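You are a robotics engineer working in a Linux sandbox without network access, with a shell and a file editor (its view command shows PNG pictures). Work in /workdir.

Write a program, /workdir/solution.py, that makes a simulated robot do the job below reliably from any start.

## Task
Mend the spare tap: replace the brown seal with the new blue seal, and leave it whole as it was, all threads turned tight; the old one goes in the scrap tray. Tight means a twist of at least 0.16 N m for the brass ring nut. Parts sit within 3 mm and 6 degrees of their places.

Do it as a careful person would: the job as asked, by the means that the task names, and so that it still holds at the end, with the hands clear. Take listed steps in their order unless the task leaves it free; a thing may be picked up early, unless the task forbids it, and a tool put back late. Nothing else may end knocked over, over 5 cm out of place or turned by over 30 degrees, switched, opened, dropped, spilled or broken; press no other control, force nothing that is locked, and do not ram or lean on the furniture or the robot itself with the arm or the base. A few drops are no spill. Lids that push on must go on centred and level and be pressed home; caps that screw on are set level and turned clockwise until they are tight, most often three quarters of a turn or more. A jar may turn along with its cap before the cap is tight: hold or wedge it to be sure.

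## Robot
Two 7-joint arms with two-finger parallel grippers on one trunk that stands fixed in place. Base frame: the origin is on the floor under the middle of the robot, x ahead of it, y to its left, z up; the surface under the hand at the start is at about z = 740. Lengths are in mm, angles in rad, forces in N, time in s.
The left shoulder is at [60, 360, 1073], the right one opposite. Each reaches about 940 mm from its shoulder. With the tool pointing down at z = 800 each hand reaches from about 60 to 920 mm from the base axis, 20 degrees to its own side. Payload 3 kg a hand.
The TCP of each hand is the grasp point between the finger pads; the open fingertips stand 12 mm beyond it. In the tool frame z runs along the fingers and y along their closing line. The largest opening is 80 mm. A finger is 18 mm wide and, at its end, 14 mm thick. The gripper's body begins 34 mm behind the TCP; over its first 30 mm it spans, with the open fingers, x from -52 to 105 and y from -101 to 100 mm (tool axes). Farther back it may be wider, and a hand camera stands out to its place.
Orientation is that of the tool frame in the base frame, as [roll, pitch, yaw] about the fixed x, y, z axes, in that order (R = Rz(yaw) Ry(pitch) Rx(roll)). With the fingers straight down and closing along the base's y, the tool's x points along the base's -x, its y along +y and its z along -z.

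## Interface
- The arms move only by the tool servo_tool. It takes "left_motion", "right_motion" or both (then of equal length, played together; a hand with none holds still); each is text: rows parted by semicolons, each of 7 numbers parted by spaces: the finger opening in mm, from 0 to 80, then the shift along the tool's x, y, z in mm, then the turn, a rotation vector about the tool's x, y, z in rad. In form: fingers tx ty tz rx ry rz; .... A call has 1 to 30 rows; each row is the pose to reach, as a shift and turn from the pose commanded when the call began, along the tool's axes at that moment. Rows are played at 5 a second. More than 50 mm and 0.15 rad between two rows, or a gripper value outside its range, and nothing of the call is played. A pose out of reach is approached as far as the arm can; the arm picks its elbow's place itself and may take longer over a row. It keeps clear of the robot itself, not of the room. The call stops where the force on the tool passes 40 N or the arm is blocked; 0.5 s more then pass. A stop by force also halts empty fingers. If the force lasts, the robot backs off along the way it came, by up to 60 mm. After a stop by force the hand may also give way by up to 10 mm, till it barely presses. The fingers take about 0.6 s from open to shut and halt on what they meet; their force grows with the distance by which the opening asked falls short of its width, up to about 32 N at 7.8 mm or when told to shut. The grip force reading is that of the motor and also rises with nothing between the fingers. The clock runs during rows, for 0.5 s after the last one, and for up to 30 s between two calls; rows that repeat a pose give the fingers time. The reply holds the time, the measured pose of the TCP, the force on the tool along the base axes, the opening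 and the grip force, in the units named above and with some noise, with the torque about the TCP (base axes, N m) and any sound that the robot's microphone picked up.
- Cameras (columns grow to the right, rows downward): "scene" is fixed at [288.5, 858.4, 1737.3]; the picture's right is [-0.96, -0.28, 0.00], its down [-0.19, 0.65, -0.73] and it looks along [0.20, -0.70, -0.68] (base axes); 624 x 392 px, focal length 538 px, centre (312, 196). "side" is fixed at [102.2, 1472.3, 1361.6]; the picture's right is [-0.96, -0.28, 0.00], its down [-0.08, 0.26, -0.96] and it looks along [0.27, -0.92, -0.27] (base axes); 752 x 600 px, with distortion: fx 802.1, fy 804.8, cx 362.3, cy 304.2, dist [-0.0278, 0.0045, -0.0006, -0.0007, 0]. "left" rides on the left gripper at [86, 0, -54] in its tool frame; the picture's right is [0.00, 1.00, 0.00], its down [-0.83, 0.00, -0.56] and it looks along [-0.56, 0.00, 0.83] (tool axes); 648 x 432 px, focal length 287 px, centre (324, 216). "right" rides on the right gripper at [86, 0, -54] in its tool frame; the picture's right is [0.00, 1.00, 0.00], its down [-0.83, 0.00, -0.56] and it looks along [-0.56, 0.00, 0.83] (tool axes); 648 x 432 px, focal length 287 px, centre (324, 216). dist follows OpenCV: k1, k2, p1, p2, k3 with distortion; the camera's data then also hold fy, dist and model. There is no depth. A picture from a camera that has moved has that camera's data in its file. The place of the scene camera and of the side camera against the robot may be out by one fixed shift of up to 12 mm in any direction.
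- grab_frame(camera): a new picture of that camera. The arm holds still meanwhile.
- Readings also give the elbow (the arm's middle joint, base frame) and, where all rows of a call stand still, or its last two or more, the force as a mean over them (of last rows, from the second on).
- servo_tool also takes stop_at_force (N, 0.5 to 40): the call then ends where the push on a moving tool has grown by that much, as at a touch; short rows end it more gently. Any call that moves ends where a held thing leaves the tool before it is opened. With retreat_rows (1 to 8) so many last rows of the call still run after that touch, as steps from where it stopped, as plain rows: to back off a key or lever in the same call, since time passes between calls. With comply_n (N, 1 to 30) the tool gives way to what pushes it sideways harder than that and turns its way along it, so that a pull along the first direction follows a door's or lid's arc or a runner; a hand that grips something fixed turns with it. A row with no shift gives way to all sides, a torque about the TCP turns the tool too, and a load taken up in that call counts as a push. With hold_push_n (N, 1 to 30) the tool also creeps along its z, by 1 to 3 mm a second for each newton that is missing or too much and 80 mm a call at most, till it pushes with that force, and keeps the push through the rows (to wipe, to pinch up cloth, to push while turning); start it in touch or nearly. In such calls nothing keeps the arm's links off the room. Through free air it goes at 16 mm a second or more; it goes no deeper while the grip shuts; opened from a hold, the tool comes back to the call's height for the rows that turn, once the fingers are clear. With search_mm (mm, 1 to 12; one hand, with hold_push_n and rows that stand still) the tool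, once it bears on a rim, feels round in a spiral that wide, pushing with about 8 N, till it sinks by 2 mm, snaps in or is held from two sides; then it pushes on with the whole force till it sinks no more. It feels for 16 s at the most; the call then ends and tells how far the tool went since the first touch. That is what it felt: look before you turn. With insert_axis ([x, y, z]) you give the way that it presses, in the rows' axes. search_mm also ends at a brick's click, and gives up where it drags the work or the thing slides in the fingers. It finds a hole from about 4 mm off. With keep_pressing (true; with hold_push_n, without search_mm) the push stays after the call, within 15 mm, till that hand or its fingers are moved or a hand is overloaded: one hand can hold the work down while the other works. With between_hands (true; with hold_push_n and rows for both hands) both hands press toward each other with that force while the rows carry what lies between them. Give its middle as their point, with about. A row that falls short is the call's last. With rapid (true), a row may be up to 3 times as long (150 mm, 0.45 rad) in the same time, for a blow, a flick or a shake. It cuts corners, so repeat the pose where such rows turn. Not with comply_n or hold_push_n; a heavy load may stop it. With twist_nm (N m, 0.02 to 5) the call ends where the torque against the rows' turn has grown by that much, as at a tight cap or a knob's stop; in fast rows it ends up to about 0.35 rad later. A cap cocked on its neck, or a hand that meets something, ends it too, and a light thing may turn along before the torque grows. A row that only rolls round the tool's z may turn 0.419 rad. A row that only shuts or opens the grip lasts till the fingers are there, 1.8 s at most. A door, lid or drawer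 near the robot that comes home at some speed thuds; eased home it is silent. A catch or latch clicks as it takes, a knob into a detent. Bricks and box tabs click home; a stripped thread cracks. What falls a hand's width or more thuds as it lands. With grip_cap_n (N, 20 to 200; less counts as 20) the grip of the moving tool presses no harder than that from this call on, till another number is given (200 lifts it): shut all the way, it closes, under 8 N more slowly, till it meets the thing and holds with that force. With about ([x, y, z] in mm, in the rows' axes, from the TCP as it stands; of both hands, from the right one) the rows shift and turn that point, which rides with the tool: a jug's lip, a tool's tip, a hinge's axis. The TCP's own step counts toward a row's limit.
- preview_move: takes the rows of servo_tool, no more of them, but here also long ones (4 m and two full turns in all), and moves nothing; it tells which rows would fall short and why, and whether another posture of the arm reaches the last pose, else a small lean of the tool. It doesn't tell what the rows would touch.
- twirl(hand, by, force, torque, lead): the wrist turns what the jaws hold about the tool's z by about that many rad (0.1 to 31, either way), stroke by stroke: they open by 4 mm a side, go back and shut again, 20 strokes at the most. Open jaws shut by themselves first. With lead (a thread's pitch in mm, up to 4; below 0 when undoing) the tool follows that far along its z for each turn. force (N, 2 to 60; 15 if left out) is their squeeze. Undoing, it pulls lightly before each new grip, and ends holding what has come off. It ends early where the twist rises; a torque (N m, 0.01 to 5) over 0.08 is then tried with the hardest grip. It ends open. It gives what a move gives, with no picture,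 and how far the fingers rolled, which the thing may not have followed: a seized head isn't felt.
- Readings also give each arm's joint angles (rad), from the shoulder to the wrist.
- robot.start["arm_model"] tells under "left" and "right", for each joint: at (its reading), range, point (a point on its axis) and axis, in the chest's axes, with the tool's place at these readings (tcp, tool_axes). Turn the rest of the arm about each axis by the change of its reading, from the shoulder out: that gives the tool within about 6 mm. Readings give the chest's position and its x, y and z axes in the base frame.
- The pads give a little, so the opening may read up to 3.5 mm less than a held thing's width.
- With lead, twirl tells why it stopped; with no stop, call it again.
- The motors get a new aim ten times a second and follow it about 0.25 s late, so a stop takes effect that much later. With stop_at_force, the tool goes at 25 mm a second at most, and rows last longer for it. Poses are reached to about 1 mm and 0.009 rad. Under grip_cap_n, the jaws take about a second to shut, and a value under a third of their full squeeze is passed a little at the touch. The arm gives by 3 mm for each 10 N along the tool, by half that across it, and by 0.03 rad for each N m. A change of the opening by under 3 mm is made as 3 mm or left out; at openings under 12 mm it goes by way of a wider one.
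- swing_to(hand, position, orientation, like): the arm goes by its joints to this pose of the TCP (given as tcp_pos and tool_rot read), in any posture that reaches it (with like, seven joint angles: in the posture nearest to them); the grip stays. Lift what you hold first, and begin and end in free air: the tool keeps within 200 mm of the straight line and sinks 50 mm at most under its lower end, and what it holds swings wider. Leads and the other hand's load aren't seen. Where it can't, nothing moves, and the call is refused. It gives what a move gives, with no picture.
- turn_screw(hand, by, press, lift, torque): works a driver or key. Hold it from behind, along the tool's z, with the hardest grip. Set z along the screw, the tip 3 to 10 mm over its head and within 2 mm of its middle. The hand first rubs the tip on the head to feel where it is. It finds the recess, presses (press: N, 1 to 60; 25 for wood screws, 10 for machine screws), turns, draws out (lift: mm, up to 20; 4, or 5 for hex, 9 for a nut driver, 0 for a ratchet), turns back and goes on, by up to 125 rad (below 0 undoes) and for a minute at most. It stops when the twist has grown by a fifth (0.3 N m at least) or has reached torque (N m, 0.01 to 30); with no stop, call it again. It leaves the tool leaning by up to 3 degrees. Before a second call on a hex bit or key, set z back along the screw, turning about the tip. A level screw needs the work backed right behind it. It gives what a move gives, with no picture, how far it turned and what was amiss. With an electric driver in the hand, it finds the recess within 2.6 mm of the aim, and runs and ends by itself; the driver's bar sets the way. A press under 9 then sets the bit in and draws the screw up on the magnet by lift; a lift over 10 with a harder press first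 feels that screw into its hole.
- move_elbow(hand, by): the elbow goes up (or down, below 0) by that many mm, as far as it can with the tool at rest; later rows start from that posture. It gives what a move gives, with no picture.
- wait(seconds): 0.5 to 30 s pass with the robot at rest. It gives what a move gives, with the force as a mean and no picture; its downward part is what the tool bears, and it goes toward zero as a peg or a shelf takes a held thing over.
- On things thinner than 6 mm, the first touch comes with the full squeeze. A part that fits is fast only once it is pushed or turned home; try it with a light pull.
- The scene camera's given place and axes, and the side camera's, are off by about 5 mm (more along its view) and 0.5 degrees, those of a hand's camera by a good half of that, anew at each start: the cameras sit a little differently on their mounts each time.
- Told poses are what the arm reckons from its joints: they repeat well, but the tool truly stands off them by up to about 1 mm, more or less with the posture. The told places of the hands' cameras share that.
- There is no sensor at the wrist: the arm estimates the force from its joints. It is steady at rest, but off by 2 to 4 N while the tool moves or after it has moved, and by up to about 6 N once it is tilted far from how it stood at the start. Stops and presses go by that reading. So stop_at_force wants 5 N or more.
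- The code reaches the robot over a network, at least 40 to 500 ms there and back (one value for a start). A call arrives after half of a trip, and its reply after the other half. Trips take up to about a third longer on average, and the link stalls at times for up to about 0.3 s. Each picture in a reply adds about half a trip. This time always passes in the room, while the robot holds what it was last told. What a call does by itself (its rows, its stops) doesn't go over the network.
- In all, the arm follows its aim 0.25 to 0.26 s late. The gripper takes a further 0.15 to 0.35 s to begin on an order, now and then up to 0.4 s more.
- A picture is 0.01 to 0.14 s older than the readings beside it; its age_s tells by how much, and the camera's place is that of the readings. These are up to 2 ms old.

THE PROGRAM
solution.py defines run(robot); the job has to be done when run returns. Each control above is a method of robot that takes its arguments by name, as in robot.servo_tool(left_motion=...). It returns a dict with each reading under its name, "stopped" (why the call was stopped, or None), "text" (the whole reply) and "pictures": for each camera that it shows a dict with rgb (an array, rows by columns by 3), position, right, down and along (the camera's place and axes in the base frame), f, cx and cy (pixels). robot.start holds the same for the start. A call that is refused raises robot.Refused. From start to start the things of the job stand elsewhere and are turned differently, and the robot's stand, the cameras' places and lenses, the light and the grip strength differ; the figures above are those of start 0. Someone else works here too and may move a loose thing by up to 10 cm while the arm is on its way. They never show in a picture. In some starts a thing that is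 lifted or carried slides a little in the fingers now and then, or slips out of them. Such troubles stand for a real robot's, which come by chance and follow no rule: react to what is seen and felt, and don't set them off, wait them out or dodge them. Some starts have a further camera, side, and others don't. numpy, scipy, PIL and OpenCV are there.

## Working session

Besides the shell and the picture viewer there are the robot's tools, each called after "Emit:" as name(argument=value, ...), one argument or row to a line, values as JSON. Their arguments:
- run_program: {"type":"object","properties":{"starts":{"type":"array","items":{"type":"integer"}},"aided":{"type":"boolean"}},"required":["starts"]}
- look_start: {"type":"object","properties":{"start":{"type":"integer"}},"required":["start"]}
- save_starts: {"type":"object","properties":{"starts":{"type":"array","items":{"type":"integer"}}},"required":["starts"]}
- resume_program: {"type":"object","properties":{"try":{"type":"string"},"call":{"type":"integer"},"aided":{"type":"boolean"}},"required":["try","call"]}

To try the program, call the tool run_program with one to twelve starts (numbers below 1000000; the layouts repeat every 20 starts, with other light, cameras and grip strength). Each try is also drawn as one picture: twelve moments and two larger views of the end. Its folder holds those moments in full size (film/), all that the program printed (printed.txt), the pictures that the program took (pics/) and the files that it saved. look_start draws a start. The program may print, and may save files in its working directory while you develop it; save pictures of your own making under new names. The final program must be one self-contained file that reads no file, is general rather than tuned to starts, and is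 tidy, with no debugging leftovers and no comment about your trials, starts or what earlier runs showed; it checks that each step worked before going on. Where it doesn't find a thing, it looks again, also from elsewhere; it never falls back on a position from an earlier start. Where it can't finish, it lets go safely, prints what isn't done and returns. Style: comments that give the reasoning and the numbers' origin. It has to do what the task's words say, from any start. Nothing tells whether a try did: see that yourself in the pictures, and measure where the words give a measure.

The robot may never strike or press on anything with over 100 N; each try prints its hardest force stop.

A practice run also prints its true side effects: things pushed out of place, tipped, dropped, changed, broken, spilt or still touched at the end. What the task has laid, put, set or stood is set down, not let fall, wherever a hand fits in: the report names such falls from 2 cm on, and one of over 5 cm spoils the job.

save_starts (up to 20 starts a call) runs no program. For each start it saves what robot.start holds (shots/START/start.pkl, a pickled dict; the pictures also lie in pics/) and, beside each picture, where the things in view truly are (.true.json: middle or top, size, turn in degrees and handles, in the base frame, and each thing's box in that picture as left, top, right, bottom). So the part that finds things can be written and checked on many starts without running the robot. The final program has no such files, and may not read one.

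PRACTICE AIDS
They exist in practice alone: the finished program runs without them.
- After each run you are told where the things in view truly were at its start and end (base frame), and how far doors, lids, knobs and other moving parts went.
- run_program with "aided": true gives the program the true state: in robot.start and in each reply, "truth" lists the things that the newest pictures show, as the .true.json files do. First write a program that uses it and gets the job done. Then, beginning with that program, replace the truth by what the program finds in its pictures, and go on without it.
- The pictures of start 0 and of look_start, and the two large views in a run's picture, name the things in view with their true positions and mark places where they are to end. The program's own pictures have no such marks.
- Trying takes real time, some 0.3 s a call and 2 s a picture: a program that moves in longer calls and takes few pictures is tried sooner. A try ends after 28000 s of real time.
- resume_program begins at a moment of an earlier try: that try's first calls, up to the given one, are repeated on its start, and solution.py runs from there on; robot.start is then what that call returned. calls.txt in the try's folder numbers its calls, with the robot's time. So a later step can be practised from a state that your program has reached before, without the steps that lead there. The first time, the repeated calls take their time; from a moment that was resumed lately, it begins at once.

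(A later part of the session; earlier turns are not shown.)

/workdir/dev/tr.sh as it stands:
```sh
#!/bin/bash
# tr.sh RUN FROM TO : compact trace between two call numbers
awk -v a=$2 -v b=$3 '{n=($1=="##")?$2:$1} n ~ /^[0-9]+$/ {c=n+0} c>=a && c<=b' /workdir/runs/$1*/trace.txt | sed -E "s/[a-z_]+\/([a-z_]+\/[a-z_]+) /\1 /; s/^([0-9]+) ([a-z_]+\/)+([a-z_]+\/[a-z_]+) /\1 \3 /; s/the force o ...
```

Emit:
run_program(
  starts=[40,41,42,43,46,48],
  aided=true,
)

```text
start 40: the program ran to its end; ended at 612 s after 294 calls; force stops 0; side effects: none; picture: runs/079_start40/film.png
truly, at the start (base frame, mm): foot gasket middle [685.0, 0.0, 777.0], turned -90.0 degrees; foot flange middle [685.0, 0.0, 785.0], turned -90.0 degrees; blue seal middle [459.0, 18.0, 756.0], turned -104.0 degrees; swivel spout middle [621.0, 45.0, 839.0], turned 145.0 degrees; slip ring middle [685.0, 0.0, 840.0], turned -90.0 degrees; dome cover middle [685.0, 0.0, 856.0], turned -90.0 degrees; chrome handle middle [685.0, -37.0, 887.0], turned -90.0 degrees; brown seal middle [685.0, 0.0, 795.0], turned -90.0 degrees; scrap top [680.0, 161.0, 744.0], turned 17.0 degrees
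truly, at the end (base frame, mm): foot gasket middle [685.0, 0.0, 777.0], turned -89.0 degrees; foot flange middle [685.0, 0.0, 785.0], turned -89.0 degrees; blue seal middle [685.0, 0.0, 795.0], turned 76.0 degrees; swivel spout middle [620.0, 45.0, 839.0], turned 145.0 degrees; slip ring middle [685.0, 1.0, 839.0], turned 95.0 degrees; dome cover middle [685.0, 0.0, 856.0], turned -90.0 degrees; chrome handle middle [686.0, -37.0, 887.0], turned -89.0 degrees; brown seal middle [682.0, 164.0, 748.0], turned -86.0 degrees; scrap top [680.0, 161.0, 744.0], turned 17.0 degrees; leaflet middle [929.0, 0.0, 873.0], turned -90.0 degrees; scrap tray middle [680.0, 161.0, 751.0], turned 17.0 degrees; ring rest middle [476.0, 86.0, 746.0], turned -104.0 degrees; clear housing middle [565.0, 580.0, 804.0], turned -90.0 degrees; blue knob middle [575.0, 490.0, 753.0], turned -90.0 degrees; swan neck spout middle [675.0, 479.0, 810.0], turned -90.0 degrees; clear housing middle [665.0, 580.0, 804.0], turned -90.0 degrees
  @174 blue seal at [-227.   20.  752.] err [-1.1  3.   0. ] lean 0/0 head 0/-104 score 0.75
The tap is mended.
t=612 calls=294

start 41: the program ran to its end; ended at 714 s after 293 calls; force stops 0; side effects: none; picture: runs/079_start41/film.png
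truly, at the start (base frame, mm): foot gasket middle [685.0, -50.0, 777.0], turned -90.0 degrees; foot flange middle [685.0, -50.0, 785.0], turned -90.0 degrees; blue seal middle [501.0, 71.0, 756.0], turned -64.0 degrees; swivel spout middle [621.0, -5.0, 839.0], turned 145.0 degrees; slip ring middle [685.0, -50.0, 840.0], turned -90.0 degrees; dome cover middle [685.0, -50.0, 856.0], turned -90.0 degrees; chrome handle middle [685.0, -87.0, 887.0], turned -90.0 degrees; brown seal middle [685.0, -50.0, 795.0], turned -90.0 degrees; scrap top [755.0, 160.0, 744.0], turned -90.0 degrees; ring rest middle [470.0, 134.0, 746.0], turned -64.0 degrees; scrap tray middle [755.0, 160.0, 751.0], turned -90.0 degrees; blue knob middle [575.0, 440.0, 753.0], turned -90.0 degrees
truly, at the end (base frame, mm): foot gasket middle [685.0, -50.0, 777.0], turned -90.0 degrees; foot flange middle [685.0, -50.0, 785.0], turned -90.0 degrees; blue seal middle [685.0, -50.0, 795.0], turned 113.0 degrees; swivel spout middle [621.0, -5.0, 839.0], turned 145.0 degrees; slip ring middle [686.0, -50.0, 839.0], turned -125.0 degrees; dome cover middle [685.0, -50.0, 856.0], turned -90.0 degrees; chrome handle middle [686.0, -87.0, 887.0], turned -90.0 degrees; brown seal middle [747.0, 159.0, 748.0], turned -86.0 degrees; scrap top [753.0, 160.0, 744.0], turned -90.0 degrees; leaflet middle [929.0, -35.0, 873.0], turned -90.0 degrees; clear housing middle [565.0, 530.0, 804.0], turned -90.0 degrees; blue knob middle [575.0, 440.0, 753.0], turned -90.0 degrees; scrap tray middle [753.0, 160.0, 751.0], turned -90.0 degrees; clear housing middle [665.0, 530.0, 804.0], turned -90.0 degrees; swan neck spout middle [675.0, 429.0, 810.0], turned -90.0 degrees; ring rest middle [471.0, 134.0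, 746.0], turned -64.0 degrees
  @174 blue seal at [-184.  121.  752.] err [0.  0.9 0. ] lean 0/0 head -0/-64 score 0.82
The tap is mended.
t=713 calls=293

start 42: the program ran to its end; ended at 623 s after 292 calls; force stops 0; side effects: none; picture: runs/079_start42/film.png
truly, at the start (base frame, mm): foot gasket middle [685.0, -200.0, 777.0], turned -90.0 degrees; foot flange middle [685.0, -200.0, 785.0], turned -90.0 degrees; blue seal middle [602.0, -139.0, 756.0], turned -109.0 degrees; swivel spout middle [621.0, -155.0, 839.0], turned 145.0 degrees; slip ring middle [685.0, -200.0, 840.0], turned -90.0 degrees; dome cover middle [685.0, -200.0, 856.0], turned -90.0 degrees; chrome handle middle [685.0, -237.0, 887.0], turned -90.0 degrees; brown seal middle [685.0, -200.0, 795.0], turned -90.0 degrees; scrap top [755.0, 10.0, 744.0], turned -90.0 degrees
truly, at the end (base frame, mm): foot gasket middle [685.0, -200.0, 777.0], turned -90.0 degrees; foot flange middle [685.0, -200.0, 785.0], turned -90.0 degrees; blue seal middle [685.0, -200.0, 795.0], turned 165.0 degrees; swivel spout middle [620.0, -156.0, 839.0], turned 146.0 degrees; slip ring middle [685.0, -200.0, 839.0], turned -124.0 degrees; dome cover middle [685.0, -200.0, 856.0], turned -90.0 degrees; chrome handle middle [685.0, -237.0, 887.0], turned -90.0 degrees; brown seal middle [755.0, 15.0, 748.0], turned -86.0 degrees; scrap top [755.0, 10.0, 744.0], turned -90.0 degrees; leaflet middle [926.0, -228.0, 873.0], turned -89.0 degrees; clear housing middle [565.0, 380.0, 804.0], turned -90.0 degrees; ring rest middle [625.0, -74.0, 746.0], turned -109.0 degrees; clear housing middle [665.0, 380.0, 804.0], turned -90.0 degrees; blue knob middle [575.0, 290.0, 753.0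], turned -90.0 degrees; scrap tray middle [755.0, 10.0, 751.0], turned -90.0 degrees; swan neck spout middle [675.0, 279.0, 810.0], turned -90.0 degrees
  @174 blue seal at [-83.  61. 752.] err [-0.5 -0.3  0. ] lean 0/0 head 0/-109 score 0.73
The tap is mended.
t=623 calls=292

start 43: the program ran to its end; ended at 617 s after 291 calls; force stops 0; side effects: none; picture: runs/079_start43/film.png
truly, at the start (base frame, mm): foot gasket middle [685.0, 0.0, 777.0], turned -90.0 degrees; foot flange middle [685.0, 0.0, 785.0], turned -90.0 degrees; blue seal middle [459.0, 88.0, 756.0], turned -97.0 degrees; swivel spout middle [621.0, 45.0, 839.0], turned 145.0 degrees; slip ring middle [685.0, 1.0, 840.0], turned -90.0 degrees; dome cover middle [685.0, 0.0, 856.0], turned -90.0 degrees; chrome handle middle [685.0, -37.0, 887.0], turned -90.0 degrees; brown seal middle [685.0, 0.0, 795.0], turned -90.0 degrees; scrap top [755.0, 210.0, 744.0], turned -90.0 degrees; ring rest middle [468.0, 158.0, 746.0], turned -97.0 degrees; blue knob middle [575.0, 490.0, 753.0], turned -90.0 degrees; leaflet middle [924.0, -56.0, 873.0], turned -92.0 degrees; swan neck spout middle [675.0, 480.0, 810.0], turned -90.0 degrees; clear housing middle [565.0, 580.0, 804.0], turned -90.0 degrees
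truly, at the end (base frame, mm): foot gasket middle [685.0, 0.0, 777.0], turned -90.0 degrees; foot flange middle [686.0, 0.0, 785.0], turned -90.0 degrees; blue seal middle [685.0, 1.0, 795.0], turned 79.0 degrees; swivel spout middle [620.0, 44.0, 839.0], turned 146.0 degrees; slip ring middle [685.0, 0.0, 839.0], turned -102.0 degrees; dome cover middle [685.0, 0.0, 856.0], turned -89.0 degrees; chrome handle middle [685.0, -37.0, 887.0], turned -90.0 degrees; brown seal middle [758.0, 209.0, 748.0], turned -86.0 degrees; scrap top [757.0, 210.0, 744.0], turned -89.0 degrees; leaflet middle [924.0, -56.0, 873.0], turned -92.0 degrees; clear housing middle [565.0, 580.0, 804.0], turned -90.0 degrees; scrap tray middle [757.0, 210.0, 751.0], turned -89.0 degrees; blue knob middle [575.0, 490.0, 753.0], turned -90.0 degrees; swan neck spout middle [675.0, 480.0, 810.0], turned -90.0 degrees; ring rest middle [467.0, 158.0, 746.0], turned -98.0 degrees; clear housing middle [665.0, 580.0, 804.0], turned -90.0 degrees
  @174 blue seal at [-227.   88.  752.] err [-0.9 -0.3  0. ] lean 0/0 head 0/-97 score 0.82
The tap is mended.
t=617 calls=291

start 46: the program ran to its end; ended at 740 s after 297 calls; force stops 0; side effects: none; picture: runs/079_start46/film.png
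truly, at the start (base frame, mm): foot gasket middle [735.0, -50.0, 777.0], turned -90.0 degrees; foot flange middle [735.0, -50.0, 785.0], turned -90.0 degrees; blue seal middle [618.0, 131.0, 756.0], turned -83.0 degrees; swivel spout middle [671.0, -5.0, 839.0], turned 145.0 degrees; slip ring middle [735.0, -50.0, 840.0], turned -90.0 degrees; dome cover middle [735.0, -50.0, 856.0], turned -90.0 degrees; chrome handle middle [735.0, -87.0, 887.0], turned -90.0 degrees; brown seal middle [735.0, -50.0, 795.0], turned -90.0 degrees; scrap top [805.0, 160.0, 744.0], turned -90.0 degrees; ring rest middle [610.0, 201.0, 746.0], turned -83.0 degrees; blue knob middle [625.0, 440.0, 753.0], turned -90.0 degrees; clear housing middle [615.0, 530.0, 804.0], turned -90.0 degrees; swan neck spout middle [725.0, 429.0, 810.0], turned -90.0 degrees; clear housing middle [715.0, 530.0, 804.0], turned -90.0 degrees
truly, at the end (base frame, mm): foot gasket middle [735.0, -50.0, 777.0], turned -90.0 degrees; foot flange middle [735.0, -50.0, 785.0], turned -90.0 degrees; blue seal middle [735.0, -50.0, 795.0], turned 99.0 degrees; swivel spout middle [671.0, -4.0, 839.0], turned 144.0 degrees; slip ring middle [735.0, -50.0, 839.0], turned -148.0 degrees; dome cover middle [735.0, -50.0, 856.0], turned -90.0 degrees; chrome handle middle [735.0, -88.0, 887.0], turned -90.0 degrees; brown seal middle [808.0, 159.0, 748.0], turned -94.0 degrees; scrap top [804.0, 158.0, 744.0], turned -88.0 degrees; leaflet middle [974.0, -39.0, 873.0], turned -91.0 degrees; clear housing middle [615.0, 530.0, 804.0], turned -90.0 degrees; scrap tray middle [804.0, 158.0, 751.0], turned -88.0 degrees; blue knob middle [625.0, 440.0, 753.0], turned -90.0 degrees; clear housing middle [715.0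, 530.0, 804.0], turned -90.0 degrees; swan neck spout middle [725.0, 429.0, 810.0], turned -90.0 degrees; ring rest middle [610.0, 201.0, 746.0], turned -83.0 degrees
  @174 blue seal at [-117.  182.  752.] err [-0.1  0.6  0. ] lean 0/0 head -0/-83 score 0.87
The tap is mended.
t=740 calls=297

start 48: the program ran to its end; ended at 636 s after 301 calls; force stops 0; side effects: none; picture: runs/079_start48/film.png
truly, at the start (base frame, mm): foot gasket middle [735.0, -200.0, 777.0], turned -90.0 degrees; foot flange middle [735.0, -200.0, 785.0], turned -90.0 degrees; blue seal middle [600.0, 11.0, 756.0], turned -119.0 degrees; swivel spout middle [671.0, -155.0, 839.0], turned 145.0 degrees; slip ring middle [735.0, -199.0, 840.0], turned -90.0 degrees; dome cover middle [735.0, -200.0, 856.0], turned -90.0 degrees; chrome handle middle [735.0, -237.0, 887.0], turned -90.0 degrees; brown seal middle [735.0, -200.0, 795.0], turned -90.0 degrees; scrap top [805.0, 10.0, 744.0], turned -90.0 degrees; ring rest middle [634.0, 73.0, 746.0], turned -119.0 degrees; clear housing middle [615.0, 380.0, 804.0], turned -90.0 degrees; blue knob middle [625.0, 290.0, 753.0], turned -90.0 degrees; swan neck spout middle [725.0, 280.0, 810.0], turned -90.0 degrees
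truly, at the end (base frame, mm): foot gasket middle [735.0, -200.0, 777.0], turned -90.0 degrees; foot flange middle [735.0, -200.0, 785.0], turned -90.0 degrees; blue seal middle [735.0, -200.0, 795.0], turned 58.0 degrees; swivel spout middle [671.0, -154.0, 839.0], turned 145.0 degrees; slip ring middle [736.0, -200.0, 839.0], turned -149.0 degrees; dome cover middle [735.0, -200.0, 856.0], turned -90.0 degrees; chrome handle middle [735.0, -237.0, 887.0], turned -90.0 degrees; brown seal middle [802.0, 13.0, 748.0], turned -86.0 degrees; scrap top [805.0, 10.0, 744.0], turned -90.0 degrees; leaflet middle [972.0, -200.0, 873.0], turned -89.0 degrees; clear housing middle [615.0, 380.0, 804.0], turned -90.0 degrees; clear housing middle [715.0, 380.0, 804.0], turned -90.0 degrees; scrap tray middle [805.0, 10.0, 751.0], turned -90.0 degrees; blue knob middle [625.0, 290.0, 753.0], turned -90.0 degrees; swan neck spout middle [725.0, 280.0, 810.0], turned -90.0 degrees; ring rest middle [634.0, 73.0, 746.0], turned -119.0 degrees
  @176 blue seal at [-135.  210.  752.] err [-0.  -0.8  0. ] lean 0/0 head 0/-119 score 0.77
The tap is mended.
t=636 calls=301
```

```bash
cd /workdir; for r in runs/079_*; do grep -h "tighten" $r/trace.txt | cut -c1-420; done; cat runs/079_start40/printed.txt | tail -5; dev/tr.sh 079_start40 278 300 200
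```

```text
248 put_on/tighten r t530 [ -0.2   0.  855.9] [17.4  0.5  0.1] F [-0.6  2.5 -0.9] Tz 0.24 gap 73.6 E313,-234,1236 {'by': 25, 'force': 20, 'torque': 0.3, 'lead': 1.5} the twist at the wrist rose to the torque asked for ['fingers rolled: 18.884', 'strokes: 8']
248 put_on/tighten r t617 [  0.3   0.2 860.1] [17.7 -0.6  0.1] F [-2.5  1.7  2.8] Tz -0.12 gap 74.6 E308,-257,1259 {'by': 25, 'force': 20, 'torque': 0.3, 'lead': 1.5} the twist at the wrist rose to the torque asked for ['fingers rolled: 18.605', 'strokes: 8']
247 put_on/tighten r t542 [ -0.3  -0.  860.3] [ 5.9 -1.   0.3] F [ 1.1 -0.3 -0.7] Tz 0.11 gap 73.4 E292,-305,1296 {'by': 25, 'force': 20, 'torque': 0.3, 'lead': 1.5} the twist at the wrist rose to the torque asked for ['fingers rolled: 18.745', 'strokes: 8']
245 put_on/tighten r t535 [  0.1   0.2 859.4] [3.8 0.  0. ] F [-0.1  0.1  1.1] Tz 0.08 gap 74.4 E308,-228,1239 {'by': 25, 'force': 20, 'torque': 0.3, 'lead': 1.5} the twist at the wrist rose to the torque asked for ['fingers rolled: 19.076', 'strokes: 8']
249 put_on/tighten r t613 [ -0.4  -0.4 862.5] [-86.6   0.4   0.1] F [ 1.4 -0.6 -0.8] Tz 0.29 gap 74.0 E315,-216,1219 {'by': 25, 'force': 20, 'torque': 0.3, 'lead': 1.5}  ['fingers rolled: 19.722', 'strokes: 7']
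250 put_on/tighten r t640 [ -0.2  -0.3 862. ] [-27.8   0.    0. ] F [ 1.   0.4 -0.9] Tz 0.31 gap 73.6 E324,-236,1219 {'by': 25, 'force': 20, 'torque': 0.3, 'lead': 1.5} the twist at the wrist rose to the torque asked for ['fingers rolled: 2.356', 'strokes: 3']
254 put_on/tighten r t552 [ -0.7   0.2 859.1] [12.1 -0.3  0. ] F [ 0.2  0.1 -0.5] Tz 0.05 gap 74.4 E320,-309,1263 {'by': 25, 'force': 20, 'torque': 0.3, 'lead': 1.5} the twist at the wrist rose to the torque asked for ['fingers rolled: 18.78', 'strokes: 8']
  @174 blue seal at [-227.   20.  752.] err [-1.1  3.   0. ] lean 0/0 head 0/-104 score 0.75
The tap is mended.
t=612 calls=294
278 put_on/press_home r t581 [0.5 -0.1 889.8] [91.6 0.1 -0.2] F [-1.8 1.3 0.8] gap 37.6 E317,-259,1246 {f26} r12 TOUCH 
279 put_on/press_home r t584 [0.3 -0.5 888.8] [91.6 0.1 -0.2] F [-1.8 0.6 0.3] gap 37.6 E317,-259,1246 {f32} r14 TOUCH 
280 release/fingers r t586 [0.3 0. 887.7] [91.6 0.1 -0.2] F [-1.9 1.4 -1. ] gap 57.8 E318,-259,1246 
281 release/rise r t587 [-0.3 0. 943.6] [91.5 0.1 -0.2] F [-0.8 2.1 -0.7] gap 57.8 E305,-264,1266 
282 inspect/view PIC right
## 282 swing the spout back
283 hover/travel r t592 [-95.7 64.1 944.1] [-34.5 0.2 -0.1] F [1.8 0.2 -0.6] gap 77.5 E239,-217,1305 
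284 swing_back/travel r t593 [-95. 64.7 888.3] [-34.3 0.3 0. ] F [2.2 0.1 0.7] gap 77.5 E254,-205,1285 
285 grasp/feel r t595 [-94.8 64.4 857. ] [-34.3 0.2 0. ] F [-0.1 1.9 0. ] gap 77.5 E262,-199,1273 {f8} 
286 grasp/fingers r t597 [-94.9 64.4 857. ] [-34.3 0.1 0. ] F [-0.3 2.1 0.2] gap 18.5 E262,-199,1273 
287 release/fingers r t599 [-94.9 64.4 857. ] [-34.3 0.1 0. ] F [-0.2 1.8 0. ] gap 44.6 E262,-199,1273 
288 release/rise r t600 [-95.2 64.4 944.3] [-34.3 0.1 -0.1] F [1.3 2.1 0.2] gap 44.6 E240,-217,1305 
## 288 swing the lever back
289 hover/travel r t604 [1.5 -72. 944.1] [90.9 0.1 0.1] F [-1.2 0.8 0.3] gap 77.5 E291,-294,1292 
290 swing_back/travel r t605 [1.5 -71.9 930.5] [90.6 0.1 0.1] F [1.2 2.3 0.5] gap 77.5 E296,-293,1289 
291 grasp/feel r t608 [1.4 -72.4 899.7] [90.7 0.1 0.1] F [-0.3 1.9 0.5] gap 77.5 E304,-291,1278 {f8} 
292 grasp/fingers r t610 [1.5 -72.5 899.7] [90.6 0.1 0.1] F [-0.1 1.9 0.5] gap 15.5 E304,-291,1278 
293 release/fingers r t611 [1.5 -72.5 899.7] [90.6 0.1 0.1] F [-0.2 1.9 0.6] gap 44.6 E304,-291,1278 
294 release/rise r t612 [0.7 -71.7 944.2] [90.6 0.1 0.1] F [1.4 -0.4 -0.5] gap 44.6 E291,-294,1294 
## 294 let go
The tap is mended.
t=612 calls=294
```

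View /workdir/runs/079_start48/film.png

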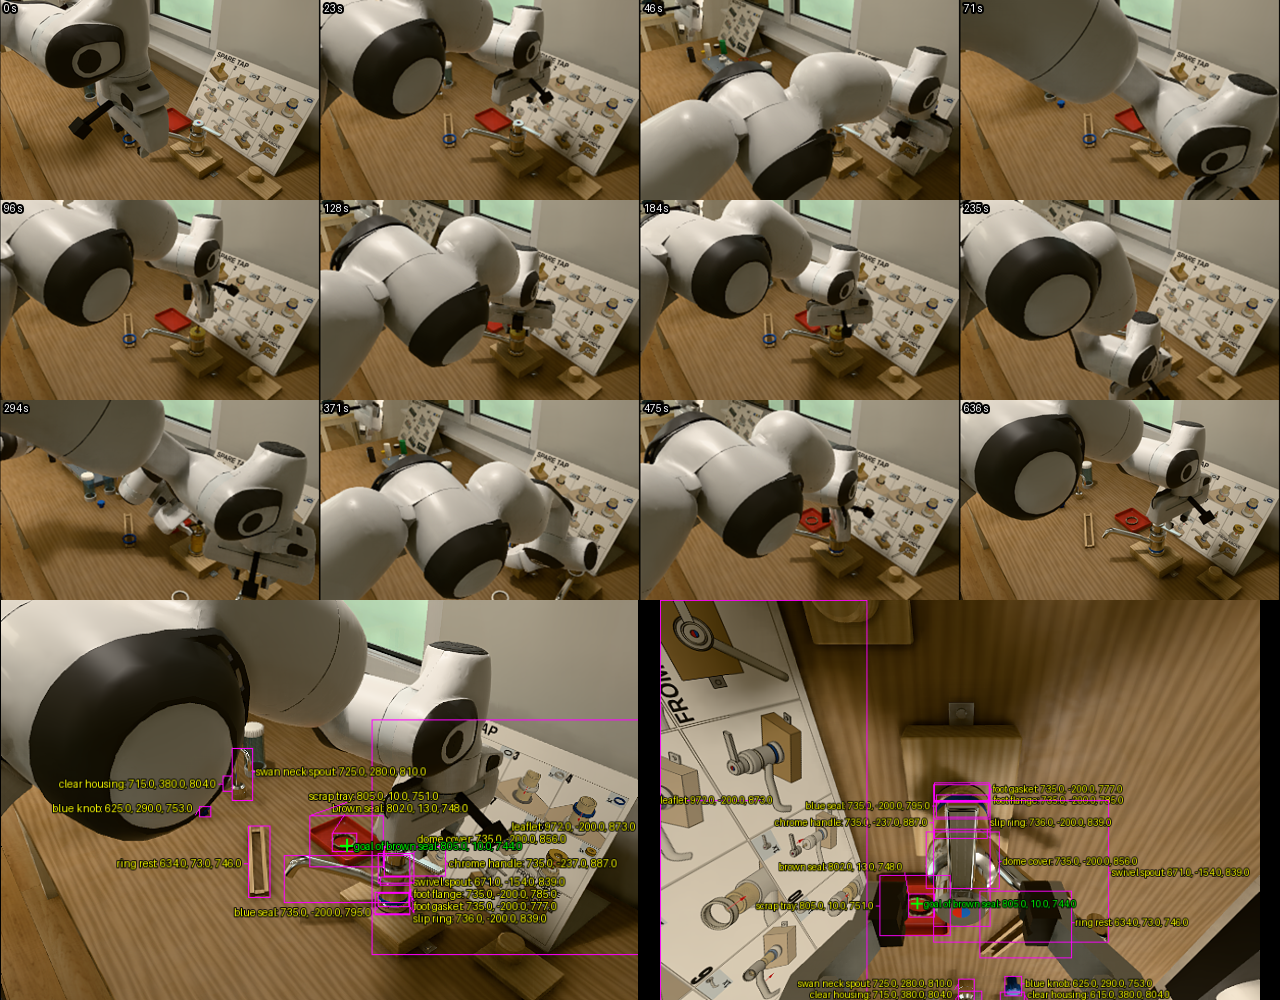

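```bash
cd /workdir && grep -h "fingers rolled" runs/0[4-7]*/trace.txt | grep -o "rolled: [0-9.]*" | cut -c9- | sort -n | tr '\n' ' '
```

```text
2.356 3.159 18.448 18.518 18.605 18.605 18.605 18.623 18.623 18.745 18.762 18.78 18.78 18.78 18.78 18.78 18.78 18.78 18.78 18.78 18.78 18.78 18.78 18.78 18.797 18.867 18.867 18.884 18.884 18.884 18.884 18.972 19.076 19.722 20.071 
```

Emit:
run_program(
  starts=[44,45,47,49,50,51,52,53,54,55],
  aided=true,
)

```text
start 44: the program ran to its end; ended at 743 s after 308 calls; force stops 0; side effects: none; picture: runs/080_start44/film.png
truly, at the start (base frame, mm): foot gasket middle [685.0, -100.0, 777.0], turned -90.0 degrees; foot flange middle [685.0, -100.0, 785.0], turned -90.0 degrees; blue seal middle [585.0, 22.0, 756.0], turned -78.0 degrees; swivel spout middle [621.0, -55.0, 839.0], turned 145.0 degrees; slip ring middle [685.0, -100.0, 840.0], turned -90.0 degrees; dome cover middle [685.0, -100.0, 856.0], turned -90.0 degrees; chrome handle middle [685.0, -137.0, 887.0], turned -90.0 degrees; brown seal middle [685.0, -100.0, 795.0], turned -90.0 degrees; scrap top [755.0, 110.0, 744.0], turned -90.0 degrees; ring rest middle [571.0, 91.0, 746.0], turned -78.0 degrees; swan neck spout middle [675.0, 379.0, 810.0], turned -90.0 degrees; scrap tray middle [755.0, 110.0, 751.0], turned -90.0 degrees; blue knob middle [575.0, 390.0, 753.0], turned -90.0 degrees
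truly, at the end (base frame, mm): foot gasket middle [686.0, -100.0, 777.0], turned -90.0 degrees; foot flange middle [686.0, -100.0, 785.0], turned -90.0 degrees; blue seal middle [685.0, -100.0, 795.0], turned 101.0 degrees; swivel spout middle [620.0, -56.0, 839.0], turned 146.0 degrees; slip ring middle [685.0, -99.0, 839.0], turned -124.0 degrees; dome cover middle [685.0, -100.0, 856.0], turned -91.0 degrees; chrome handle middle [685.0, -138.0, 887.0], turned -90.0 degrees; brown seal middle [754.0, 117.0, 748.0], turned -85.0 degrees; scrap top [755.0, 110.0, 744.0], turned -90.0 degrees; leaflet middle [925.0, -122.0, 873.0], turned -90.0 degrees; clear housing middle [565.0, 480.0, 804.0], turned -90.0 degrees; clear housing middle [665.0, 480.0, 804.0], turned -90.0 degrees; blue knob middle [575.0, 390.0, 753.0], turned -90.0 degrees; swan neck spout middle [675.0, 379.0, 810.0], turned -90.0 degrees; ring rest middle [570.0, 91.0, 746.0], turned -79.0 degrees; scrap tray middle [755.0, 110.0, 751.0], turned -90.0 degrees
  @175 blue seal at [-100.  122.  752.] err [0.9 0.1 0. ] lean 0/0 head -0/-78 score 0.78
Trying to put on the handle: the handle is no longer where it was.
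  @280 handle at [-121. -243.  740.] err [ 1.  -0.8  0.3] lean 0/0 head -81/-81 score 0.73
The tap is mended.
t=742 calls=308

start 45: the program ran to its end; ended at 690 s after 304 calls; force stops 0; side effects: none; picture: runs/080_start45/film.png
truly, at the start (base frame, mm): foot gasket middle [685.0, -100.0, 777.0], turned -90.0 degrees; foot flange middle [685.0, -100.0, 785.0], turned -90.0 degrees; blue seal middle [579.0, -65.0, 756.0], turned -66.0 degrees; swivel spout middle [621.0, -55.0, 839.0], turned 145.0 degrees; slip ring middle [685.0, -100.0, 840.0], turned -90.0 degrees; dome cover middle [685.0, -100.0, 856.0], turned -90.0 degrees; chrome handle middle [685.0, -137.0, 887.0], turned -90.0 degrees; brown seal middle [685.0, -100.0, 795.0], turned -90.0 degrees; scrap top [755.0, 110.0, 744.0], turned -90.0 degrees; swan neck spout middle [675.0, 379.0, 810.0], turned -90.0 degrees; blue knob middle [575.0, 390.0, 753.0], turned -90.0 degrees; clear housing middle [565.0, 480.0, 804.0], turned -90.0 degrees; ring rest middle [550.0, -1.0, 746.0], turned -66.0 degrees; scrap tray middle [755.0, 110.0, 751.0], turned -90.0 degrees; clear housing middle [665.0, 480.0, 804.0], turned -90.0 degrees; clear housing middle [765.0, 480.0, 804.0], turned -90.0 degrees
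truly, at the end (base frame, mm): foot gasket middle [685.0, -100.0, 777.0], turned -90.0 degrees; foot flange middle [685.0, -100.0, 785.0], turned -90.0 degrees; blue seal middle [685.0, -100.0, 795.0], turned 172.0 degrees; swivel spout middle [622.0, -54.0, 839.0], turned 144.0 degrees; slip ring middle [685.0, -100.0, 840.0], turned 166.0 degrees; valve cartridge middle [685.0, -100.0, 853.0], turned -90.0 degrees; brass ring nut middle [685.0, -100.0, 852.0], turned -47.0 degrees; dome cover middle [536.0, -344.0, 752.0], turned -145.0 degrees; chrome handle middle [536.0, -457.0, 758.0], turned -90.0 degrees; brown seal middle [755.0, 113.0, 748.0], turned -86.0 degrees; scrap top [755.0, 110.0, 744.0], turned -90.0 degrees; clear housing middle [565.0, 480.0, 804.0], turned -90.0 degrees; clear housing middle [665.0, 480.0, 804.0], turned -90.0 degrees; blue knob middle [575.0, 390.0, 753.0], turned -90.0 degrees; swan neck spout middle [675.0, 379.0, 810.0], turned -90.0 degrees; clear housing middle [765.0, 480.0, 804.0], turned -90.0 degrees
  @174 blue seal at [-106.   35.  752.] err [ 0.  -0.8  0. ] lean 0/0 head -0/-66 score 0.83
Trying to put on the ring nut: the ring nut does not get tight.
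Trying to put on the ring nut: the ring nut is not to be seen.
Trying to put on the ring nut: the ring nut is not to be seen.
Trying to put on the ring nut: the ring nut is not to be seen.
Trying to put on the ring nut: the ring nut is not to be seen.
Trying to put on the ring nut: the ring nut is not to be seen.
Trying to put on the ring nut: the ring nut is not to be seen.
Trying to put on the ring nut: the ring nut is not to be seen.
Not done: put on the ring nut; put on the dome; put on the handle; swing the spout back; swing the lever back.
t=690 calls=304

start 47: the program ran to its end; ended at 908 s after 362 calls; force stops 0; side effects: none; picture: runs/080_start47/film.png
truly, at the start (base frame, mm): foot gasket middle [685.0, -100.0, 777.0], turned -90.0 degrees; foot flange middle [685.0, -100.0, 785.0], turned -90.0 degrees; blue seal middle [634.0, 113.0, 756.0], turned -83.0 degrees; swivel spout middle [621.0, -55.0, 839.0], turned 145.0 degrees; slip ring middle [685.0, -100.0, 840.0], turned -90.0 degrees; dome cover middle [685.0, -100.0, 856.0], turned -90.0 degrees; chrome handle middle [685.0, -137.0, 887.0], turned -90.0 degrees; brown seal middle [685.0, -100.0, 795.0], turned -90.0 degrees; scrap top [755.0, 110.0, 744.0], turned -90.0 degrees; ring rest middle [625.0, 182.0, 746.0], turned -83.0 degrees; swan neck spout middle [675.0, 379.0, 810.0], turned -90.0 degrees; blue knob middle [575.0, 390.0, 753.0], turned -90.0 degrees; clear housing middle [565.0, 480.0, 804.0], turned -90.0 degrees
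truly, at the end (base frame, mm): foot gasket middle [685.0, -100.0, 777.0], turned -90.0 degrees; foot flange middle [685.0, -100.0, 785.0], turned -90.0 degrees; blue seal middle [685.0, -100.0, 795.0], turned -45.0 degrees; swivel spout middle [621.0, -56.0, 839.0], turned 145.0 degrees; slip ring middle [685.0, -100.0, 839.0], turned 10.0 degrees; dome cover middle [685.0, -100.0, 856.0], turned 61.0 degrees; chrome handle middle [686.0, -137.0, 887.0], turned -89.0 degrees; brown seal middle [754.0, 110.0, 748.0], turned -87.0 degrees; scrap top [755.0, 110.0, 744.0], turned -90.0 degrees; leaflet middle [925.0, -95.0, 873.0], turned -91.0 degrees; clear housing middle [565.0, 480.0, 804.0], turned -90.0 degrees; clear housing middle [665.0, 480.0, 804.0], turned -90.0 degrees; blue knob middle [575.0, 390.0, 753.0], turned -90.0 degrees; swan neck spout middle [675.0, 379.0, 810.0], turned -90.0 degrees; scrap tray middle [755.0, 110.0, 751.0], turned -90.0 degrees; clear housing middle [765.0, 480.0, 804.0], turned -90.0 degrees
  @174 blue seal at [-52. 213. 752.] err [-0.7 -0.   0. ] lean 0/0 head 0/-83 score 0.79
Trying to put on the blue seal: the blue seal slipped out of the fingers.
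  @193 blue seal at [  0.   0. 848.] err [ 0.5 -0.3 -0.6] lean 25/22 head 129/95 score 0.78
  @217 blue seal at [-299.  -41.  740.] err [ 0.1 -0.3  0. ] lean 0/0 head 0/-163 score 0.87
Trying to put on the blue seal: the blue seal slipped out of the fingers.
  @238 blue seal at [-156.  -43.  740.] err [-0.5  0.   0. ] lean 0/0 head 0/136 score 0.88
The tap is mended.
t=908 calls=362

start 49: the program ran to its end; ended at 617 s after 296 calls; force stops 0; side effects: none; picture: runs/080_start49/film.png
truly, at the start (base frame, mm): foot gasket middle [685.0, -100.0, 777.0], turned -90.0 degrees; foot flange middle [685.0, -100.0, 785.0], turned -90.0 degrees; blue seal middle [546.0, -15.0, 756.0], turned -97.0 degrees; swivel spout middle [621.0, -55.0, 839.0], turned 145.0 degrees; slip ring middle [685.0, -99.0, 840.0], turned -90.0 degrees; dome cover middle [685.0, -100.0, 856.0], turned -90.0 degrees; chrome handle middle [685.0, -137.0, 887.0], turned -90.0 degrees; brown seal middle [685.0, -100.0, 795.0], turned -90.0 degrees; scrap top [755.0, 110.0, 744.0], turned -90.0 degrees; ring rest middle [555.0, 54.0, 746.0], turned -97.0 degrees; scrap tray middle [755.0, 110.0, 751.0], turned -90.0 degrees; swan neck spout middle [675.0, 380.0, 810.0], turned -90.0 degrees; blue knob middle [575.0, 390.0, 753.0], turned -90.0 degrees; clear housing middle [565.0, 480.0, 804.0], turned -90.0 degrees; clear housing middle [665.0, 480.0, 804.0], turned -90.0 degrees
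truly, at the end (base frame, mm): foot gasket middle [685.0, -100.0, 777.0], turned -90.0 degrees; foot flange middle [685.0, -100.0, 785.0], turned -90.0 degrees; blue seal middle [685.0, -100.0, 795.0], turned 80.0 degrees; swivel spout middle [621.0, -55.0, 839.0], turned 145.0 degrees; slip ring middle [686.0, -100.0, 839.0], turned -126.0 degrees; dome cover middle [685.0, -100.0, 856.0], turned -90.0 degrees; chrome handle middle [685.0, -137.0, 887.0], turned -90.0 degrees; brown seal middle [755.0, 114.0, 748.0], turned -86.0 degrees; scrap top [755.0, 110.0, 744.0], turned -90.0 degrees; clear housing middle [565.0, 480.0, 804.0], turned -90.0 degrees; leaflet middle [925.0, -20.0, 873.0], turned -88.0 degrees; ring rest middle [555.0, 55.0, 746.0], turned -97.0 degrees; blue knob middle [575.0, 390.0, 753.0], turned -90.0 degrees; clear housing middle [665.0, 480.0, 804.0], turned -90.0 degrees; swan neck spout middle [675.0, 380.0, 810.0], turned -90.0 degrees; scrap tray middle [755.0, 110.0, 751.0], turned -90.0 degrees
  @174 blue seal at [-139.   86.  752.] err [ 0.9 -0.1  0. ] lean 0/0 head -0/-97 score 0.79
The tap is mended.
t=617 calls=296

start 50: the program ran to its end; ended at 644 s after 298 calls; force stops 0; side effects: none; picture: runs/080_start50/film.png
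truly, at the start (base frame, mm): foot gasket middle [735.0, -50.0, 777.0], turned -90.0 degrees; foot flange middle [735.0, -50.0, 785.0], turned -90.0 degrees; blue seal middle [536.0, 96.0, 756.0], turned -87.0 degrees; swivel spout middle [671.0, -5.0, 839.0], turned 145.0 degrees; slip ring middle [735.0, -49.0, 840.0], turned -90.0 degrees; dome cover middle [735.0, -50.0, 856.0], turned -90.0 degrees; chrome handle middle [735.0, -87.0, 887.0], turned -90.0 degrees; brown seal middle [735.0, -50.0, 795.0], turned -90.0 degrees; scrap top [805.0, 160.0, 744.0], turned -90.0 degrees; ring rest middle [531.0, 166.0, 746.0], turned -87.0 degrees
truly, at the end (base frame, mm): foot gasket middle [735.0, -50.0, 777.0], turned -90.0 degrees; foot flange middle [735.0, -50.0, 785.0], turned -90.0 degrees; blue seal middle [735.0, -50.0, 795.0], turned 97.0 degrees; swivel spout middle [671.0, -5.0, 839.0], turned 145.0 degrees; slip ring middle [735.0, -50.0, 839.0], turned -102.0 degrees; dome cover middle [735.0, -50.0, 856.0], turned -90.0 degrees; chrome handle middle [735.0, -87.0, 887.0], turned -89.0 degrees; brown seal middle [801.0, 165.0, 748.0], turned -87.0 degrees; scrap top [805.0, 160.0, 744.0], turned -90.0 degrees; leaflet middle [968.0, -84.0, 873.0], turned -90.0 degrees; clear housing middle [615.0, 530.0, 804.0], turned -90.0 degrees; scrap tray middle [805.0, 160.0, 751.0], turned -90.0 degrees; blue knob middle [625.0, 440.0, 753.0], turned -90.0 degrees; clear housing middle [715.0, 530.0, 804.0], turned -90.0 degrees; swan neck spout middle [725.0, 430.0, 810.0], turned -90.0 degrees; ring rest middle [534.0, 167.0, 746.0], turned -85.0 degrees
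  @177 blue seal at [-199.  147.  752.] err [-0.1  1.3  0. ] lean 0/0 head 0/-87 score 0.84
The tap is mended.
t=644 calls=298

start 51: the program ran to its end; ended at 602 s after 314 calls; force stops 0; side effects: none; picture: runs/080_start51/film.png
truly, at the start (base frame, mm): foot gasket middle [735.0, -200.0, 777.0], turned -90.0 degrees; foot flange middle [735.0, -200.0, 785.0], turned -90.0 degrees; blue seal middle [547.0, -148.0, 756.0], turned -93.0 degrees; swivel spout middle [671.0, -155.0, 839.0], turned 145.0 degrees; slip ring middle [735.0, -199.0, 840.0], turned -90.0 degrees; dome cover middle [735.0, -200.0, 856.0], turned -90.0 degrees; chrome handle middle [735.0, -237.0, 887.0], turned -90.0 degrees; brown seal middle [735.0, -200.0, 795.0], turned -90.0 degrees; scrap top [805.0, 10.0, 744.0], turned -90.0 degrees; swan neck spout middle [725.0, 280.0, 810.0], turned -90.0 degrees; clear housing middle [715.0, 380.0, 804.0], turned -90.0 degrees; clear housing middle [615.0, 380.0, 804.0], turned -90.0 degrees; blue knob middle [625.0, 290.0, 753.0], turned -90.0 degrees; clear housing middle [815.0, 380.0, 804.0], turned -90.0 degrees; scrap tray middle [805.0, 10.0, 751.0], turned -90.0 degrees
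truly, at the end (base frame, mm): 
Trying to put the brown seal in the scrap tray: the brown seal slipped out of the fingers.
  @193 blue seal at [-188.   52.  752.] err [ 0.4 -0.3  0. ] lean 0/0 head 0/-93 score 0.81
Trying to put on the blue seal: the blue seal slipped out of the fingers.
  @211 blue seal at [ 12.   2. 852.] err [0.  0.2 0.3] lean 21/20 head -1/148 score 0.76
Trying to put on the blue seal: the blue seal slipped out of the fingers.
Trying to put on the blue seal: the right hand cannot reach its goal.
  @246 blue seal at [  90. -110.  740.] err [ 0.5 -0.2  0. ] lean 0/180 head -0/-59 score 0.80
Trying to put on the blue seal: the fingers met something on their way to the blue seal.
  @266 blue seal at [  90. -110.  740.] err [ 0.4 -0.5  0. ] lean 0/180 head 0/-59 score 0.83
Trying to put on the blue seal: the blue seal slipped out of the fingers.
  @284 blue seal at [ -0.   0. 850.] err [-0.3 -0.8  0.4] lean 20/161 head -2/-57 score 0.73
Trying to put on the blue seal: the blue seal slipped out of the fingers.
Trying to put on the blue seal: the blue seal is not to be seen.
Trying to put on the blue seal: the blue seal is not to be seen.
Not done: put on the blue seal; put on the spout; put on the slip ring; put on the ring nut; put on the dome; put on the handle; swing the spout back; swing the lever back.
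t=602 calls=314

start 52: the program ran to its end; ended at 752 s after 295 calls; force stops 0; side effects: none; picture: runs/080_start52/film.png
truly, at the start (base frame, mm): foot gasket middle [685.0, -100.0, 777.0], turned -90.0 degrees; foot flange middle [685.0, -100.0, 785.0], turned -90.0 degrees; blue seal middle [541.0, 83.0, 756.0], turned -100.0 degrees; swivel spout middle [621.0, -55.0, 839.0], turned 145.0 degrees; slip ring middle [685.0, -99.0, 840.0], turned -90.0 degrees; dome cover middle [685.0, -100.0, 856.0], turned -90.0 degrees; chrome handle middle [685.0, -137.0, 887.0], turned -90.0 degrees; brown seal middle [685.0, -100.0, 795.0], turned -90.0 degrees; scrap top [755.0, 110.0, 744.0], turned -90.0 degrees; ring rest middle [553.0, 152.0, 746.0], turned -100.0 degrees; scrap tray middle [755.0, 110.0, 751.0], turned -90.0 degrees; swan neck spout middle [675.0, 380.0, 810.0], turned -90.0 degrees; blue knob middle [575.0, 390.0, 753.0], turned -90.0 degrees; clear housing middle [665.0, 480.0, 804.0], turned -90.0 degrees; clear housing middle [565.0, 480.0, 804.0], turned -90.0 degrees
truly, at the end (base frame, mm): foot gasket middle [685.0, -100.0, 777.0], turned -90.0 degrees; foot flange middle [685.0, -100.0, 785.0], turned -90.0 degrees; blue seal middle [685.0, -100.0, 795.0], turned 79.0 degrees; swivel spout middle [621.0, -55.0, 839.0], turned 145.0 degrees; slip ring middle [685.0, -100.0, 839.0], turned -125.0 degrees; dome cover middle [685.0, -100.0, 856.0], turned -90.0 degrees; chrome handle middle [685.0, -137.0, 887.0], turned -90.0 degrees; brown seal middle [756.0, 110.0, 748.0], turned -86.0 degrees; scrap top [755.0, 110.0, 744.0], turned -90.0 degrees; leaflet middle [929.0, -100.0, 873.0], turned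 -90.0 degrees; clear housing middle [565.0, 480.0, 804.0], turned -90.0 degrees; clear housing middle [665.0, 480.0, 804.0], turned -90.0 degrees; blue knob middle [575.0, 390.0, 753.0], turned -90.0 degrees; swan neck spout middle [675.0, 380.0, 810.0], turned -90.0 degrees; scrap tray middle [755.0, 110.0, 751.0], turned -90.0 degrees; clear housing middle [765.0, 480.0, 804.0], turned -90.0 degrees
  @176 blue seal at [-144.  182.  752.] err [0.4 0.4 0. ] lean 0/0 head -0/-100 score 0.80
The tap is mended.
t=751 calls=295

start 53: the program ran to its end; ended at 625 s after 296 calls; force stops 0; side effects: none; picture: runs/080_start53/film.png
truly, at the start (base frame, mm): foot gasket middle [685.0, -100.0, 777.0], turned -90.0 degrees; foot flange middle [685.0, -100.0, 785.0], turned -90.0 degrees; blue seal middle [630.0, 127.0, 756.0], turned -103.0 degrees; swivel spout middle [621.0, -55.0, 839.0], turned 145.0 degrees; slip ring middle [685.0, -100.0, 840.0], turned -90.0 degrees; dome cover middle [685.0, -100.0, 856.0], turned -90.0 degrees; chrome handle middle [685.0, -137.0, 887.0], turned -90.0 degrees; brown seal middle [685.0, -100.0, 795.0], turned -90.0 degrees; scrap top [755.0, 110.0, 744.0], turned -90.0 degrees; swan neck spout middle [675.0, 379.0, 810.0], turned -90.0 degrees; clear housing middle [565.0, 480.0, 804.0], turned -90.0 degrees; clear housing middle [665.0, 480.0, 804.0], turned -90.0 degrees; ring rest middle [645.0, 196.0, 746.0], turned -103.0 degrees; blue knob middle [575.0, 390.0, 753.0], turned -90.0 degrees; clear housing middle [765.0, 480.0, 804.0], turned -90.0 degrees; scrap tray middle [755.0, 110.0, 751.0], turned -90.0 degrees
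truly, at the end (base frame, mm): foot gasket middle [685.0, -100.0, 777.0], turned -90.0 degrees; foot flange middle [684.0, -100.0, 785.0], turned -90.0 degrees; blue seal middle [685.0, -100.0, 795.0], turned 78.0 degrees; swivel spout middle [621.0, -55.0, 839.0], turned 145.0 degrees; slip ring middle [685.0, -100.0, 839.0], turned -125.0 degrees; dome cover middle [685.0, -100.0, 856.0], turned -90.0 degrees; chrome handle middle [686.0, -137.0, 887.0], turned -89.0 degrees; brown seal middle [753.0, 111.0, 748.0], turned -91.0 degrees; scrap top [755.0, 110.0, 744.0], turned -90.0 degrees; leaflet middle [922.0, -87.0, 873.0], turned -90.0 degrees; clear housing middle [565.0, 480.0, 804.0], turned -90.0 degrees; clear housing middle [665.0, 480.0, 804.0], turned -90.0 degrees; blue knob middle [575.0, 390.0, 753.0], turned -90.0 degrees; swan neck spout middle [675.0, 379.0, 810.0], turned -90.0 degrees; scrap tray middle [755.0, 110.0, 751.0], turned -90.0 degrees; clear housing middle [765.0, 480.0, 804.0], turned -90.0 degrees
  @174 blue seal at [-55. 229. 752.] err [0.1 0.9 0. ] lean 0/0 head 0/-103 score 0.80
The tap is mended.
t=625 calls=296

start 54: the program ran to its end; ended at 792 s after 383 calls; force stops 0; side effects: none; picture: runs/080_start54/film.png
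truly, at the start (base frame, mm): foot gasket middle [685.0, -100.0, 777.0], turned -90.0 degrees; foot flange middle [685.0, -100.0, 785.0], turned -90.0 degrees; blue seal middle [531.0, -57.0, 756.0], turned -83.0 degrees; swivel spout middle [621.0, -55.0, 839.0], turned 145.0 degrees; slip ring middle [685.0, -99.0, 840.0], turned -90.0 degrees; dome cover middle [685.0, -100.0, 856.0], turned -90.0 degrees; chrome handle middle [685.0, -137.0, 887.0], turned -90.0 degrees; brown seal middle [685.0, -100.0, 795.0], turned -90.0 degrees; scrap top [755.0, 110.0, 744.0], turned -90.0 degrees; ring rest middle [522.0, 12.0, 746.0], turned -83.0 degrees; blue knob middle [575.0, 390.0, 753.0], turned -90.0 degrees; clear housing middle [565.0, 480.0, 804.0], turned -90.0 degrees; swan neck spout middle [675.0, 380.0, 810.0], turned -90.0 degrees; clear housing middle [665.0, 480.0, 804.0], turned -90.0 degrees; scrap tray middle [755.0, 110.0, 751.0], turned -90.0 degrees
truly, at the end (base frame, mm): foot gasket middle [685.0, -99.0, 777.0], turned -90.0 degrees; foot flange middle [685.0, -99.0, 785.0], turned -90.0 degrees; blue seal middle [685.0, -100.0, 795.0], turned 108.0 degrees; swivel spout middle [621.0, -54.0, 839.0], turned 144.0 degrees; slip ring middle [685.0, -100.0, 839.0], turned 9.0 degrees; dome cover middle [685.0, -100.0, 856.0], turned -91.0 degrees; chrome handle middle [685.0, -137.0, 887.0], turned -90.0 degrees; brown seal middle [753.0, 114.0, 748.0], turned -87.0 degrees; scrap top [755.0, 110.0, 744.0], turned -90.0 degrees; leaflet middle [923.0, -105.0, 873.0], turned -91.0 degrees; clear housing middle [565.0, 480.0, 804.0], turned -90.0 degrees; ring rest middle [522.0, 13.0, 746.0], turned -82.0 degrees; blue knob middle [575.0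, 390.0, 753.0], turned -90.0 degrees; clear housing middle [665.0, 480.0, 804.0], turned -90.0 degrees; swan neck spout middle [675.0, 380.0, 810.0], turned -90.0 degrees; scrap tray middle [755.0, 110.0, 751.0], turned -90.0 degrees
  @177 blue seal at [-155.   43.  752.] err [-0.2 -0.3  0. ] lean 0/0 head -0/-83 score 0.85
Trying to put on the blue seal: the blue seal slipped out of the fingers.
  @196 blue seal at [  2.   8. 850.] err [-0.3 -0.1  0.5] lean 36/37 head 34/104 score 0.74
  @218 blue seal at [-296.  -43.  740.] err [0.  0.4 0. ] lean 0/0 head 0/168 score 0.89
Trying to put on the blue seal: the fingers closed to 0, which is not the blue seal.
  @237 blue seal at [-350.  -77.  740.] err [0.2 0.3 0. ] lean 0/0 head 0/171 score 0.90
Trying to put on the dome: the dome slipped out of the fingers.
  @339 dome at [-136. -237.  740.] err [ 0.1 -0.4  0. ] lean 0/0 head -0/-145 score 0.78
The tap is mended.
t=792 calls=383

start 55: the program ran to its end; ended at 1295 s after 539 calls; force stops 0; side effects: none; picture: runs/080_start55/film.png
truly, at the start (base frame, mm): foot gasket middle [685.0, -100.0, 777.0], turned -90.0 degrees; foot flange middle [685.0, -100.0, 785.0], turned -90.0 degrees; blue seal middle [483.0, -70.0, 756.0], turned -110.0 degrees; swivel spout middle [621.0, -55.0, 839.0], turned 145.0 degrees; slip ring middle [685.0, -100.0, 840.0], turned -90.0 degrees; dome cover middle [685.0, -100.0, 856.0], turned -90.0 degrees; chrome handle middle [685.0, -137.0, 887.0], turned -90.0 degrees; brown seal middle [685.0, -100.0, 795.0], turned -90.0 degrees; scrap top [755.0, 110.0, 744.0], turned -90.0 degrees; ring rest middle [507.0, -4.0, 746.0], turned -110.0 degrees; scrap tray middle [755.0, 110.0, 751.0], turned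 -90.0 degrees; swan neck spout middle [675.0, 379.0, 810.0], turned -90.0 degrees; blue knob middle [575.0, 390.0, 753.0], turned -90.0 degrees; clear housing middle [565.0, 480.0, 804.0], turned -90.0 degrees; clear housing middle [665.0, 480.0, 804.0], turned -90.0 degrees
truly, at the end (base frame, mm): foot gasket middle [685.0, -100.0, 777.0], turned -90.0 degrees; foot flange middle [684.0, -100.0, 785.0], turned -90.0 degrees; blue seal middle [685.0, -100.0, 795.0], turned -170.0 degrees; swivel spout middle [621.0, -55.0, 839.0], turned 144.0 degrees; slip ring middle [685.0, -100.0, 839.0], turned 32.0 degrees; valve cartridge middle [685.0, -100.0, 853.0], turned -87.0 degrees; dome cover middle [685.0, -100.0, 856.0], turned 61.0 degrees; chrome handle middle [684.0, -138.0, 887.0], turned -90.0 degrees; brown seal middle [758.0, 112.0, 748.0], turned -3.0 degrees; scrap top [755.0, 110.0, 744.0], turned -90.0 degrees; leaflet middle [929.0, -100.0, 873.0], turned -90.0 degrees; clear housing middle [565.0, 480.0, 804.0], turned -90.0 degrees; ring rest middle [507.0, -3.0, 746.0], turned -110.0 degrees; clear housing middle [665.0, 480.0, 804.0], turned -90.0 degrees; blue knob middle [575.0, 390.0, 753.0], turned -90.0 degrees; swan neck spout middle [675.0, 379.0, 810.0], turned -90.0 degrees
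Trying to put the brown seal in the scrap tray: the brown seal slipped out of the fingers.
  @171 brown seal at [  0.   4. 844.] err [-0.1  2.9 -3.6] lean 21/12 head -88/-92 score 0.50
Trying to put the brown seal in the scrap tray: the brown seal slipped out of the fingers.
  @199 brown seal at [ -4.   4. 847.] err [ 0.9 -0.4 -2. ] lean 29/40 head -174/-103 score 0.48
  @223 brown seal at [-252.  128.  740.] err [0.2 1.3 0. ] lean 0/0 head 0/-5 score 0.71
  @250 blue seal at [-201.   30.  752.] err [0.5 0.7 0. ] lean 0/0 head 0/-110 score 0.83
Trying to put on the handle: the handle slipped out of the fingers.
  @373 handle at [-163. -259.  767.] err [-0.   0.5 -1.5] lean 176/175 head 106/107 score 0.74
  @397 handle at [-300.  -39.  767.] err [ 1.1  0.7 -0.2] lean 174/175 head 45/46 score 0.69
  @421 handle at [-303.  -31.  758.] err [-0.7  0.4 -1.1] lean 89/90 head 42/41 score 0.57
  @455 handle at [-295.  -19.  740.] err [-2.   0.9  0.3] lean 0/0 head 85/85 score 0.50
Trying to put on the handle: the handle slipped out of the fingers.
  @485 handle at [-298.  -17.  740.] err [-0.4  0.7  0.3] lean 0/0 head 81/82 score 0.52
  @510 handle at [-301.  -38.  740.] err [-0.3  1.   0.3] lean 0/0 head -91/-91 score 0.58
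The tap is mended.
t=1295 calls=539
```

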